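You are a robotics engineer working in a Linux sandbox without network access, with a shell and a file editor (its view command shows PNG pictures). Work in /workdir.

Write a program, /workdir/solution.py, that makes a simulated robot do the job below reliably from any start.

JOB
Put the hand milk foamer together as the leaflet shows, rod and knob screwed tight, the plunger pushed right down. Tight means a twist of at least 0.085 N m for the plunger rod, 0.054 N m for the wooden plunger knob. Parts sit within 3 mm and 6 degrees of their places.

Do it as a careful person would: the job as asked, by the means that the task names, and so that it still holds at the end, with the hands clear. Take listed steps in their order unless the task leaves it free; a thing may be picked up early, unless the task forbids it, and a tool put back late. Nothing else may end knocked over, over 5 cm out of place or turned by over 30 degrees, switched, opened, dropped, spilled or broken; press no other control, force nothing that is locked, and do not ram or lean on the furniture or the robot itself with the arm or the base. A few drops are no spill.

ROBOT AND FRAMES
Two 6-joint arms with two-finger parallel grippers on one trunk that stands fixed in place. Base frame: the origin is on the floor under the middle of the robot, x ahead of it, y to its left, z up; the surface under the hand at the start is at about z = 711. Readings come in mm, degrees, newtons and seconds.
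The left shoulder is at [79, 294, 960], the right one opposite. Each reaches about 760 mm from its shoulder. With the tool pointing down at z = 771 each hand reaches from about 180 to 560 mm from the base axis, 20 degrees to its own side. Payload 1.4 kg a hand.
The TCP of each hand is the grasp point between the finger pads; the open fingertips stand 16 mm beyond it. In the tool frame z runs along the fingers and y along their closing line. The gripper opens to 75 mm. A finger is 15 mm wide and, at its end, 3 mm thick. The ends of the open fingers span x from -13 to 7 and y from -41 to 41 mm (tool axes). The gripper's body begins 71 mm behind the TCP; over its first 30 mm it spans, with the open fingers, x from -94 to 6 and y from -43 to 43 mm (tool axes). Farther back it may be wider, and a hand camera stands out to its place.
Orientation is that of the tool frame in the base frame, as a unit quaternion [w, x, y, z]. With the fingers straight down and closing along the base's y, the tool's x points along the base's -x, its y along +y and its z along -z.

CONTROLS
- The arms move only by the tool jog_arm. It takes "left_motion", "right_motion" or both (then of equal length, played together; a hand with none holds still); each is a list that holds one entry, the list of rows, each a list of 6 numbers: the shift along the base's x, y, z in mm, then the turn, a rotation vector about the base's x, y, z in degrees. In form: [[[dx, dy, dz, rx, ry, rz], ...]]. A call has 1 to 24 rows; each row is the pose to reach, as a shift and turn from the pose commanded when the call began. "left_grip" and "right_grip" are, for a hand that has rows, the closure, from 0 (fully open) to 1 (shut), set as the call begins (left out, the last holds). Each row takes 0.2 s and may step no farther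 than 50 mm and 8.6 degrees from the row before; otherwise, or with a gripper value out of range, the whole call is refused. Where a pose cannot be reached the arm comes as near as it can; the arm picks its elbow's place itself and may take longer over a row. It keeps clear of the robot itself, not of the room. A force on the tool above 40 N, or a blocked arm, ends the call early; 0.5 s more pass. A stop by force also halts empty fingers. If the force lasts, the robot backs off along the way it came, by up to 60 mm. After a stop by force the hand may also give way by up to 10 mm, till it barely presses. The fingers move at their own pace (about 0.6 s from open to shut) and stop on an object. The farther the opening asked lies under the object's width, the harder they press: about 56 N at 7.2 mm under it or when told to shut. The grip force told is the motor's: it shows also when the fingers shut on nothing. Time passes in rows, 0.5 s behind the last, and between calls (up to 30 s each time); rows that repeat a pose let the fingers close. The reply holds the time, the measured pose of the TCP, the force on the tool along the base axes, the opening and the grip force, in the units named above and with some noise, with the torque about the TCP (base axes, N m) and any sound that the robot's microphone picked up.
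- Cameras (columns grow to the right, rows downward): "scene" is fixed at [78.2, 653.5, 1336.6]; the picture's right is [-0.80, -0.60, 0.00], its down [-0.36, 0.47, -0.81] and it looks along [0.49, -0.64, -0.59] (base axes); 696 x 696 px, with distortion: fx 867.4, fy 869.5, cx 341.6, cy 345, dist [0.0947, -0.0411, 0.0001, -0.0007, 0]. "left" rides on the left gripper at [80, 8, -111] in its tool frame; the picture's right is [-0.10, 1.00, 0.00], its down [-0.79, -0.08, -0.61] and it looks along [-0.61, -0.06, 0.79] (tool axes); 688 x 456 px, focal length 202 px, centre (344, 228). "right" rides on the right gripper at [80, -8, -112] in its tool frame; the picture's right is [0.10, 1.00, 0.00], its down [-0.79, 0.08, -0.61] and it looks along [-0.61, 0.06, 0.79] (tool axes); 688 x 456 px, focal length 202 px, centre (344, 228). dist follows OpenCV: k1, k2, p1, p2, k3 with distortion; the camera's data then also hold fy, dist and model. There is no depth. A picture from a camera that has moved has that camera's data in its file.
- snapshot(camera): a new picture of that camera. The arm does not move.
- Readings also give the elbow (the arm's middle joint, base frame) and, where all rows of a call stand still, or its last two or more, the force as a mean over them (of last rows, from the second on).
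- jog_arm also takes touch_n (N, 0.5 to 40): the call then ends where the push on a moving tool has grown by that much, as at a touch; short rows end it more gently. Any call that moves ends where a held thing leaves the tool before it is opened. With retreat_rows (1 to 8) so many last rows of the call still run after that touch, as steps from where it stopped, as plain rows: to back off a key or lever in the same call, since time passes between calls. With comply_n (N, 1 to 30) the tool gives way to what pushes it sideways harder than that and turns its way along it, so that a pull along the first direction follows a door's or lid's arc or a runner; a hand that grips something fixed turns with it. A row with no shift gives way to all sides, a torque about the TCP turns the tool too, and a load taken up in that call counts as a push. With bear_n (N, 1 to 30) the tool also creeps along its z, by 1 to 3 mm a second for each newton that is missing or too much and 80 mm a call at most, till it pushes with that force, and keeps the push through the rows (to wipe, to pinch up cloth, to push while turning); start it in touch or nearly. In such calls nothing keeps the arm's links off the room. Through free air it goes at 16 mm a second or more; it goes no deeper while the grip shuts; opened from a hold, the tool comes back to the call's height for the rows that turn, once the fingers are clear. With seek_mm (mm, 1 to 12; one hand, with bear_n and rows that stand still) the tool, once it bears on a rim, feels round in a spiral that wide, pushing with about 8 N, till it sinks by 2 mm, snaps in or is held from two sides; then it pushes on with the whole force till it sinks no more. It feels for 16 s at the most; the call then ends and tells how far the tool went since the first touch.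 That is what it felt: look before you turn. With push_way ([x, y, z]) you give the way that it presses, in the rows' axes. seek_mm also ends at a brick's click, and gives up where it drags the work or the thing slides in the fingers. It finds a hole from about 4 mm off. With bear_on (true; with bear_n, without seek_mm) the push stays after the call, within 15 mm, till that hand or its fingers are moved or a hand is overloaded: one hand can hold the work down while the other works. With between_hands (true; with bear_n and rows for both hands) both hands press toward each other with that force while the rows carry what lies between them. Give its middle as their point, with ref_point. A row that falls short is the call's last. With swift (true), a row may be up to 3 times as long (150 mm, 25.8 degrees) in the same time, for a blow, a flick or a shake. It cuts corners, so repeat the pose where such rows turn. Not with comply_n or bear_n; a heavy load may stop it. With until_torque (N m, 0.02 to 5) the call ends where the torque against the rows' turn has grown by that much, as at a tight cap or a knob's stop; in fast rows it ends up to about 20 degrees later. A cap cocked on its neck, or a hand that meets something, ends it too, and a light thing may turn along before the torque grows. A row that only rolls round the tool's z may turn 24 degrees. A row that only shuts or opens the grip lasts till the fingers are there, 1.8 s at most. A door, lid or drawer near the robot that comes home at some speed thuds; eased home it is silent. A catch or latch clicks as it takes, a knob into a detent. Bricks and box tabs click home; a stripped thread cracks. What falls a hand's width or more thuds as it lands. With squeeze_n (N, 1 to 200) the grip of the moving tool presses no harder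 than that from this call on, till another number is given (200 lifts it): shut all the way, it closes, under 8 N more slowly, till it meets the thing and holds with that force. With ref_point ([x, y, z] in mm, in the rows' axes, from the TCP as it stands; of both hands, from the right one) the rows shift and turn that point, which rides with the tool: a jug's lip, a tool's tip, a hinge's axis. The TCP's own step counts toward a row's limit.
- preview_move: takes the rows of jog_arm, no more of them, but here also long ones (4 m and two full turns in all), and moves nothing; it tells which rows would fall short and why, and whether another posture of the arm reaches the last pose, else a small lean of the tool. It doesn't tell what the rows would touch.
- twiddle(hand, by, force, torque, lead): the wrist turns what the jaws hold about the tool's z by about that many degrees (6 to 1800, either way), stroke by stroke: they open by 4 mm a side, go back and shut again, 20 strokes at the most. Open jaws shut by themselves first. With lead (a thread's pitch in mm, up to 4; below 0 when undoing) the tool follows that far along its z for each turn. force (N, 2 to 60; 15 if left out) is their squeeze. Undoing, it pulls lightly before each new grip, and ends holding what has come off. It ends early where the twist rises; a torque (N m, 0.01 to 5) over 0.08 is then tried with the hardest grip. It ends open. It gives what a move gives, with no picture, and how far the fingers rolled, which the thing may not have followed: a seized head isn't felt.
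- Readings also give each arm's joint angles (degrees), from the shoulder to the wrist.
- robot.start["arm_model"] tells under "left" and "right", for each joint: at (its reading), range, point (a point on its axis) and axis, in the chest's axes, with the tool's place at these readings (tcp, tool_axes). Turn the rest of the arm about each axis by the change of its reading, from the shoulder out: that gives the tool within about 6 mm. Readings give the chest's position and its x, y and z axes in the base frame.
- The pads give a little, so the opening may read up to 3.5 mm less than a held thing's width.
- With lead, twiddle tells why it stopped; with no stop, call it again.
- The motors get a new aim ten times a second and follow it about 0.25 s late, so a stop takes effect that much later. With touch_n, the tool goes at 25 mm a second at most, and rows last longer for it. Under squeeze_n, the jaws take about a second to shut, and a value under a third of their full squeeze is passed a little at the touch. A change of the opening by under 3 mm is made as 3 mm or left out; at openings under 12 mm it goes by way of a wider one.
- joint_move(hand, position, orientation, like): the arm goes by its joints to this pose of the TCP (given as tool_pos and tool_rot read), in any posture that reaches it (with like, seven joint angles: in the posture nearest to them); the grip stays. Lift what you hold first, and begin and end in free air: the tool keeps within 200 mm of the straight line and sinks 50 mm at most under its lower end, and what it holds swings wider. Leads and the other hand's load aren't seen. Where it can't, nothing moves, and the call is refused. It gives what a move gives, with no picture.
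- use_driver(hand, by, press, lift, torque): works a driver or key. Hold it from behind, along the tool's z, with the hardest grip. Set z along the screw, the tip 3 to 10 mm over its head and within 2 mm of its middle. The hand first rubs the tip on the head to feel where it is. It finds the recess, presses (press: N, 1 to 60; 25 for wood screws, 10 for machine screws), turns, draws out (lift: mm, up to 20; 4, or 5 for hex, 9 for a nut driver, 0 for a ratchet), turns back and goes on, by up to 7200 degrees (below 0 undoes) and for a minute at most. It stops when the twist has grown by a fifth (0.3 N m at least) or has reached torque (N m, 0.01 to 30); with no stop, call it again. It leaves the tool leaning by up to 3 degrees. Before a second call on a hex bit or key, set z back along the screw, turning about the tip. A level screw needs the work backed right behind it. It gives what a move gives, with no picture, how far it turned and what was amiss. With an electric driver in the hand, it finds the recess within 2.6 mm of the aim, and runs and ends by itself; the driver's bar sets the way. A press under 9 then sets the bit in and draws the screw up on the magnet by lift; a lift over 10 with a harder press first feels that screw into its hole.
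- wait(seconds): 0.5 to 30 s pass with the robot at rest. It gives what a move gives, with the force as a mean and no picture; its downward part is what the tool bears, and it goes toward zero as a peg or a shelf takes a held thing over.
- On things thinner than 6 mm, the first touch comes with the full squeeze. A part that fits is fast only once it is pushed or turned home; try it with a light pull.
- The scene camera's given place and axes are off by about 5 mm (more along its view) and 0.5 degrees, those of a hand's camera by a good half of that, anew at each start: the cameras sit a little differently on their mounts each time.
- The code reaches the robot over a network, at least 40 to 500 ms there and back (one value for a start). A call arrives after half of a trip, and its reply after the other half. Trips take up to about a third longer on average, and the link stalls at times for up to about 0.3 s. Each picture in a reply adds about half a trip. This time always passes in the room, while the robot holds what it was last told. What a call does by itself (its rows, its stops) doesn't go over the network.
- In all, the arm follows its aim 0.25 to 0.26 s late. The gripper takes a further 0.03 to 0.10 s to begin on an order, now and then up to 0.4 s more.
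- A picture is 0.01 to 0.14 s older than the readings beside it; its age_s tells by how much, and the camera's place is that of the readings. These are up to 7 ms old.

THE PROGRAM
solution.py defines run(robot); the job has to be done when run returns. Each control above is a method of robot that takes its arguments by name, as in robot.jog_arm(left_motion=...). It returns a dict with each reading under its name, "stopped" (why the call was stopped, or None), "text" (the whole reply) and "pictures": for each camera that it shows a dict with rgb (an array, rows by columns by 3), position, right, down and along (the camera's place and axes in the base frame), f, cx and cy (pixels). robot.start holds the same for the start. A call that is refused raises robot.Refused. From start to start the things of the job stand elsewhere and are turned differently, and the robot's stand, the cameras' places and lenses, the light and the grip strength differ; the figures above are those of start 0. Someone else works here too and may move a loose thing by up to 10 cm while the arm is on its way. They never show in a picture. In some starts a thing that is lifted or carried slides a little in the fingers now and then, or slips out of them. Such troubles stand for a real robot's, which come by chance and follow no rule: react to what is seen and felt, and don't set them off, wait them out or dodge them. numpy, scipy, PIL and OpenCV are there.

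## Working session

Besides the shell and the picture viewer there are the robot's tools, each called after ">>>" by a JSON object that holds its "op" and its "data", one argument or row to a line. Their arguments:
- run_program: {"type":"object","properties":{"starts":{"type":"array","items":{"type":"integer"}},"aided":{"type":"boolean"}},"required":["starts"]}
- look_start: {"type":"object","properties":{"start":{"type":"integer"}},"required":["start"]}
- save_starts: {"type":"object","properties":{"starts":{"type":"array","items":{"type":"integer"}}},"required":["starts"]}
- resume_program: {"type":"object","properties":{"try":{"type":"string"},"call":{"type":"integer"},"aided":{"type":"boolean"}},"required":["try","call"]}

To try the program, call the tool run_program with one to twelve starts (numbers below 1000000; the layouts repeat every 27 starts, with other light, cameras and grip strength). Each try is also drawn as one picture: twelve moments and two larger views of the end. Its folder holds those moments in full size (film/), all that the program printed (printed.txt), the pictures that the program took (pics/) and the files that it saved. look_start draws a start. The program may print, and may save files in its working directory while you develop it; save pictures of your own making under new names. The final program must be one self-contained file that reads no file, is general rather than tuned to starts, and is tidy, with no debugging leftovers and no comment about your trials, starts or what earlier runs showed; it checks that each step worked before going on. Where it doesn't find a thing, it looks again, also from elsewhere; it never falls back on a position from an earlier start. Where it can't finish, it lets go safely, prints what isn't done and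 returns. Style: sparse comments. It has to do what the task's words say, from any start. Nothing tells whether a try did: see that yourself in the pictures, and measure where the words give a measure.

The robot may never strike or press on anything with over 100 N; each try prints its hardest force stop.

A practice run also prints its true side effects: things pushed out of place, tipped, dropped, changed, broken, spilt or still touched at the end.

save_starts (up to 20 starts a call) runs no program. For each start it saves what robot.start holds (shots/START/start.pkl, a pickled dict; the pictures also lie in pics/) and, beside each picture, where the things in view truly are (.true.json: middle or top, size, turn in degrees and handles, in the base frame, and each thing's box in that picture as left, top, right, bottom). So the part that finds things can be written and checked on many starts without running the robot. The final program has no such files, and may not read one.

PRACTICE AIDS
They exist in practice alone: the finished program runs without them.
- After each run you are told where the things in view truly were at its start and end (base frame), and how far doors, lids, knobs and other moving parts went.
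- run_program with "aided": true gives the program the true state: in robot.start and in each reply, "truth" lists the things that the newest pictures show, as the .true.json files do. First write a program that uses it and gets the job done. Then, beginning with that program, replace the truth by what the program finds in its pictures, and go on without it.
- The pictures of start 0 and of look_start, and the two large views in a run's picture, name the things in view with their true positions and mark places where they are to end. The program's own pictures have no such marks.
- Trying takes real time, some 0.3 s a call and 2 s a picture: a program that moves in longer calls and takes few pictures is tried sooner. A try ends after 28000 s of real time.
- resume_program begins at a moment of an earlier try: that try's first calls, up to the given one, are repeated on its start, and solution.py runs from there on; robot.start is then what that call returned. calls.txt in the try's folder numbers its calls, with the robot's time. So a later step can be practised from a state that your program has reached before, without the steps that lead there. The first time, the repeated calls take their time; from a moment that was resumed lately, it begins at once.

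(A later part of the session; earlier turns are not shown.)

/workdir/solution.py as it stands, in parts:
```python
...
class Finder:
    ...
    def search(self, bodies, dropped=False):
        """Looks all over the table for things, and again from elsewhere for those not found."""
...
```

```bash
cd /workdir && cp solution_r50.py solution.py && cmp solution.py runs/050_start224/solution.py && echo "solution.py == the program of run 050"; for s in 123 161 196 199 203 204 215 216 219; do echo "== $s"; grep -n -i -E "setback|trouble|slipped|thud" runs/051_start$s/trace.txt | cut -c1-200 | head -12; done; ls runs/051_start123; cat dev/trace.py | head -70
```

```text
solution.py == the program of run 050
== 123
108:Setback: the fingers missed the knob
== 161
7:Setback: the holder is still too far away
125:Setback: the knob is not where it was
== 196
10:Setback: the left hand was stopped on its way
11:Setback: the beaker slipped out of the fingers
== 199
12:Setback: the beaker is not where it was
== 203
6:Setback: the right hand was stopped on its way
7:Setback: the holder slipped out of the fingers
== 204
10:Setback: the beaker is not where it was
== 215
7:Setback: the holder is still too far away
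113:Setback: the knob is not where it was
== 216
== 219
calls.txt
cp0.pkl
cp124.pkl
cp15.pkl
cp156.pkl
cp184.pkl
cp212.pkl
cp263.pkl
cp420.pkl
cp469.pkl
cp50.pkl
cp513.pkl
cp548.pkl
cp691.pkl
film
film.png
log.pkl
pics
printed.txt
solution.py
trace.txt
def _wrap(cls, name, after):
    f = getattr(cls, name)
    def g(s, *a, **k):
        r = f(s, *a, **k); after(s, r, *a, **k); return r
    setattr(cls, name, g)
def _T(w, n): return true_pose(w.robot.truth, n) if n in TRUE or n == 'handle' else None
def _v(v, d=0): return '(' + ','.join(f'{x:.{d}f}' for x in v) + ')'
def _t(w, n):
    T = _T(w, n); t = w.robot.truth.get(TRUE.get(n)) or {}
    return '' if T is None else f"@{_v(T[:3, 3])}" + (f"t{t['tilt']}" if t.get('tilt') else '')
def _r(w, a, b):
    A, B = _T(w, a), _T(w, b)
    return '' if A is None or B is None else 't' + _v(A[:3, 3] - B[:3, 3])
def _m(*bs): return 'm' + ','.join('-' if b.match is None else '%.0f' % (100 * b.match) for b in bs)
def _s(b): return 's-' if b.score is None else 's%.0f' % (100 * b.score)
def _p(s, *a): print(f'[{(s.world if hasattr(s, "world") else s).robot.n}]', *a)
_wrap(Finder, 'survey', lambda s, r: _p(s, 'survey err', ' '.join('%.0f' % norm(b.point() - _T(s.world, b.name)[:3, 3]) if _T(s.world, b.name) is not None else '?' for b in s.world.things.values()), 'bounds', _v([s.world.front, s.world.back, s.world.left_end])))
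_wrap(Finder, 'locate', lambda s, r, p, b, least, near=None, dropped=False: (s.world.robot.n > 20 or not r) and _p(s, 'LOCATE', b.name, r, len(p), _v(b.point()), 't%.0f' % b.tilt(), _s(b), _m(b), _t(s.world, b.name)))
_wrap(Hands, 'take', lambda s, r, b, e: _p(s, 'took', b.name, s.way.part.name[:3], s.way.arm.side[0] + '%.0f' % s.way.pitch, 'w', s.way.arm.width, 'tilt%.0f' % tilt(b.pose()), _m(b), _s(b), _t(s.world, b.name)))
_wrap(Hands, 'bring', lambda s, r, *a: r and _p(s, 'brought', _v(s.held.point()), 'tilt%.0f' % tilt(s.held.pose()), _m(s.held), _s(s.held), _t(s.world, s.held.name)))
_wrap(Finder, 'inspect', lambda s, r, b: _p(s, 'INSPECT', b.name, _v(b.point()), _v(b.pose()[:3, 2], 2), _t(s.world, b.name)))
def _down(s, spots, f=Hands.set_down):
    b = s.held; f(s, spots); _p(s, 'down', b.name, _v(s.spot.point()), _v(b.point()), _t(s.world, b.name))
Hands.set_down = _down
_wrap(Hands, 'watch', lambda s, r, t, d, *a: _p(s, ' w%.1f' % d, s.held.name[:3], 'b' + _v(s.held.point() - t.point(), 1), _r(s.world, s.held.name, t.name), _m(s.held, t), _s(t.root()), _t(s.world, t.name)))
_wrap(World, 'compare', lambda s, r, *a: _p(s, ' COMPARE stay %.2f risen %.2f' % tuple(r), _t(s, 'plate')))
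_wrap(Job, 'fit', lambda s, r, n: _p(s, 'fitted', n, _v(s.world[n].local()[:3, 3], 1), _r(s.world, n, FITS[n].target), _m(s.world[n]), _t(s.world, n)))
_wrap(Hands, 'sweep', lambda s, r, b, *a: _p(s, 'sweep', b.name, r and (r[0], r[1].side, '%.0f' % (180 - tilt(r.grip)))))
def _rel(w, n):
    t = w.robot.truth; o = {'rod': 'plate', 'knob': 'rod'}[n]
    return (t[TRUE[n]]['yaw'] - t[TRUE[o]]['yaw']) % 360 if t else 0
_wrap(Job, 'turn', lambda s, r, sw, F, a: _p(s, ' stroke', sw.part.name, F, '%.0f tw%.2f' % r, 'z%.1f' % sw.part.local()[2, 3], _m(sw.part), _s(sw.part.root()), 'rel%.0f' % _rel(s.world, sw.part.name), _t(s.world, sw.part.name)))
def cp(j, tag=''):
    save_state(j, f'cp{j.world.robot.n}.pkl'); print(f'== cp {j.world.robot.n} {tag} t={j.world.robot.t}')
def _track(s, arm, picture, b, f=World.track):
    T = b.pose(); r = f(s, arm, picture, b); M = b.pose(); d = M[:3, 3] - T[:3, 3]; a = norm(rotvec(M[:3, :3] @ T[:3, :3].T))
    if norm(d) > 3.5 or a > 4: _p(s, 'JUMP', b.name, _v(d), '%.0f°' % a, 's%.0f' % (100 * r), 'now', _v(b.point()), 't%.0f' % tilt(M), _t(s, b.name))
    return r
World.track = _track
```

```bash
cd /workdir && python3 - <<'E'
import re
for s in (123,161,196,199,203,204,215,216,219):
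    out={}
    for l in open(f'runs/051_start{s}/trace.txt'):
        m=re.search(r'stroke (\w+) ([\d.]+) (\d+) tw(-?[\d.]+).*rel(\d+)',l)
        if m: out.setdefault(m[1],[]).append((float(m[2]),float(m[4]),int(m[5])))
    for k,v in out.items():
        free=[t for F,t,_ in v if F<10][:5]
        print(s,k.ljust(4),'free run %.2f'%(sum(free)/len(free)),'| tightening (press N, twist Nm, true angle to mate):',[(round(F),t,r) for F,t,r in v if F>10])
E
echo; grep -n -E "open\(|pickle|import |truth|print\(" solution.py; grep -n "#" solution.py | grep -v -- "-----" | cut -c1-150; awk 'length>120' solution.py | wc -l; sed -n 1,16p runs/051_start196/trace.txt | cut -c1-150; sed -n 1,14p runs/051_start203/trace.txt | cut -c1-150
```

```text
123 rod  free run 0.01 | tightening (press N, twist Nm, true angle to mate): [(28, 0.16, 307), (28, 0.15, 306), (28, 0.17, 304)]
123 knob free run 0.04 | tightening (press N, twist Nm, true angle to mate): [(18, 0.11, 180), (18, 0.11, 181)]
161 rod  free run 0.03 | tightening (press N, twist Nm, true angle to mate): [(18, 0.08, 339), (18, 0.1, 337)]
161 knob free run 0.03 | tightening (press N, twist Nm, true angle to mate): [(22, 0.15, 295), (22, 0.1, 295), (22, 0.14, 295)]
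196 rod  free run 0.03 | tightening (press N, twist Nm, true angle to mate): [(28, 0.17, 163), (28, 0.14, 162), (28, 0.17, 161)]
196 knob free run 0.05 | tightening (press N, twist Nm, true angle to mate): [(18, 0.11, 88), (18, 0.11, 88)]
199 rod  free run 0.03 | tightening (press N, twist Nm, true angle to mate): [(28, 0.17, 36), (28, 0.18, 34), (28, 0.17, 33)]
199 knob free run 0.03 | tightening (press N, twist Nm, true angle to mate): [(18, 0.14, 119), (18, 0.12, 119)]
203 rod  free run 0.04 | tightening (press N, twist Nm, true angle to mate): [(28, 0.09, 254), (28, 0.17, 253), (28, 0.18, 253), (28, 0.12, 251), (28, 0.18, 246)]
203 knob free run 0.03 | tightening (press N, twist Nm, true angle to mate): [(18, 0.11, 111), (18, 0.1, 111)]
204 rod  free run 0.03 | tightening (press N, twist Nm, true angle to mate): [(28, 0.14, 307), (28, 0.13, 306), (28, 0.18, 306)]
204 knob free run 0.05 | tightening (press N, twist Nm, true angle to mate): [(18, 0.07, 148), (18, 0.09, 148), (18, 0.12, 147)]
215 rod  free run 0.05 | tightening (press N, twist Nm, true angle to mate): [(28, 0.14, 117), (28, 0.17, 116), (28, 0.23, 114), (28, 0.14, 112), (28, 0.18, 111)]
215 knob free run 0.02 | tightening (press N, twist Nm, true angle to mate): [(18, 0.14, 308), (18, 0.13, 309)]
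216 rod  free run 0.02 | tightening (press N, twist Nm, true angle to mate): [(28, 0.17, 257), (28, 0.17, 256)]
216 knob free run 0.03 | tightening (press N, twist Nm, true angle to mate): [(18, 0.12, 53), (18, 0.08, 53)]
219 rod  free run 0.03 | tightening (press N, twist Nm, true angle to mate): [(28, 0.12, 288), (28, 0.19, 281), (28, 0.1, 280), (28, 0.17, 280)]
219 knob free run 0.03 | tightening (press N, twist Nm, true angle to mate): [(18, 0.14, 25), (18, 0.11, 26)]

2:import collections
3:import itertools
5:import cv2
6:import numpy as np
2108:                print('Setback:', error)
2118:            print(f'Giving up: {trouble}. Not done:', '; '.join(label for label, *_ in steps[number:]))
2121:        print('The foamer is put together.')
2123:        print('The hands could not be taken clear.')
106:# Ranges of the logarithms of red over green, blue over green and green, with the picture's white as 1.
971:            # Glass is known by its printed lines from near by, and by its tint from afar.
1068:            # A held thing looks the same in every picture, so further ones add little.
1084:        # Glass and the shiny rod mislead most easily, so they come last.
1223:# Two sets of poses from which the left hand sees the table: position, yaw and pitch. The right hand mirrors them.
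1229:# The tilts at which things come to rest when they fall over; the holder leans toward its handle.
1318:            # Upright lines are common in a room, and a dropped rod seldom stays on its foot.
1500:# Where a thing is gripped: the part, the height of the fingers' lowest corner on it, and its width there.
1514:# Where a hole is felt for: along and across the camera's view, which tells distance least well.
1655:        # A thing that stays lying is easiest to stand up later with its top toward the arm.
1758:            # The soft arm strays sideways as it presses; later probes allow for that.
1825:        # The work tends to creep over the table, so each light stroke draws it back a little.
1844:# What goes on what: the heights of the target's mouth and of the seat, the play at the mouth and in the seat.
1856:# The turn that runs a thread down, with some to spare, and the part's height when it is home.
1858:# How far from its shoulder a hand can work, by its pitch.
1860:# The tilts from which things come upright by themselves.
1993:        # What has left the fingers right over its seat may have fallen into place.
2068:            # The fingers slip on the thin shaft; the rest of the twist comes later, through the knob.
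0
== cp 0 0 finding the parts t=0
[15] survey err 2 3 2 3 3 2 3 2 2 2 2 bounds (434,686,395)
== cp 15 1 setting out the holder t=41.1
[31] took holder hol l45 w 67.5 tilt3 m92 s47 @(591,141,719)t2
[34] brought (467,-214,718) tilt3 m92 s56 @(466,-213,715)t3
[47] down holder (473,-225,711) (470,-222,711) @(469,-220,711)
== cp 47 2 the beaker in the holder t=132.6
[61] took beaker bea l45 w 59.1 tilt2 m83 s62 @(572,250,724)t2
  [62] STOP stopped in row 10 (left hand): the held thing left the tool; the commanded pose is now the measured one
Setback: the left hand was stopped on its way
Setback: the beaker slipped out of the fingers
[78] LOCATE beaker True 6 (581,168,711) t0 s62 m83 @(576,170,711)
[78] INSPECT beaker (578,169,711) (-0.00,0.00,1.00) @(576,170,711)
[92] took beaker bea l45 w 59.1 tilt2 m72 s55 @(566,172,722)t2
[94] brought (563,1,723) tilt2 m73 s64 @(564,2,721)t2
[109] down beaker (573,-6,711) (568,-3,711) @(567,-1,711)
== cp 0 0 finding the parts t=0
[15] survey err 6 8 4 3 2 3 3 3 3 3 3 bounds (382,616,248)
== cp 15 1 setting out the holder t=41.4
[27] took holder han r30 w 16.8 tilt2 m81 s53 @(570,-28,717)t3
  [28] STOP stopped in row 5 (right hand): the held thing left the tool; the commanded pose is now the measured one
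Setback: the right hand was stopped on its way
Setback: the holder slipped out of the fingers
[46] LOCATE holder True 6 (553,-39,711) t0 s53 m81 @(555,-44,711)
[46] INSPECT holder (554,-40,711) (-0.00,-0.00,1.00) @(555,-44,711)
[60] took holder han r15 w 17.2 tilt1 m82 s40 @(547,-47,722)t1
[63] JUMP holder (-5,2,3) 3° s41 now (426,-418,727) t4 @(431,-421,721)t7
[63] brought (426,-418,726) tilt4 m75 s41 @(431,-421,721)t7
[78] down holder (436,-421,711) (432,-418,711) @(433,-420,711)
== cp 78 2 the beaker in the holder t=219.3
```

```bash
cd /workdir && ls -d runs/04[6-9]_* | tr '\n' ' '; echo; for d in runs/*_start242 runs/048_*; do echo "$d: $(tail -n 2 $d/printed.txt | tr '\n' ' ' | cut -c1-160)"; done; cmp solution.py runs/050_start233/solution.py && echo final-in-place
```

```text
runs/046_start2 runs/047_start204 runs/047_start206 runs/047_start208 runs/047_start209 runs/047_start210 runs/047_start211 runs/047_start213 runs/047_start214 runs/047_start215 runs/048_start204 runs/048_start215 runs/049_start216 runs/049_start217 runs/049_start218 runs/049_start219 runs/049_start220 runs/049_start221 runs/049_start222 runs/049_start223 runs/049_start242 
runs/049_start242: ALL DONE real 2492 sim 1571.6 calls 882 
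runs/048_start204: ALL DONE real 1743 sim 1267.8 calls 662 
runs/048_start215: FAILED setting out the holder: the holder is still too far away real 256 sim 245.2 calls 130 
final-in-place
```

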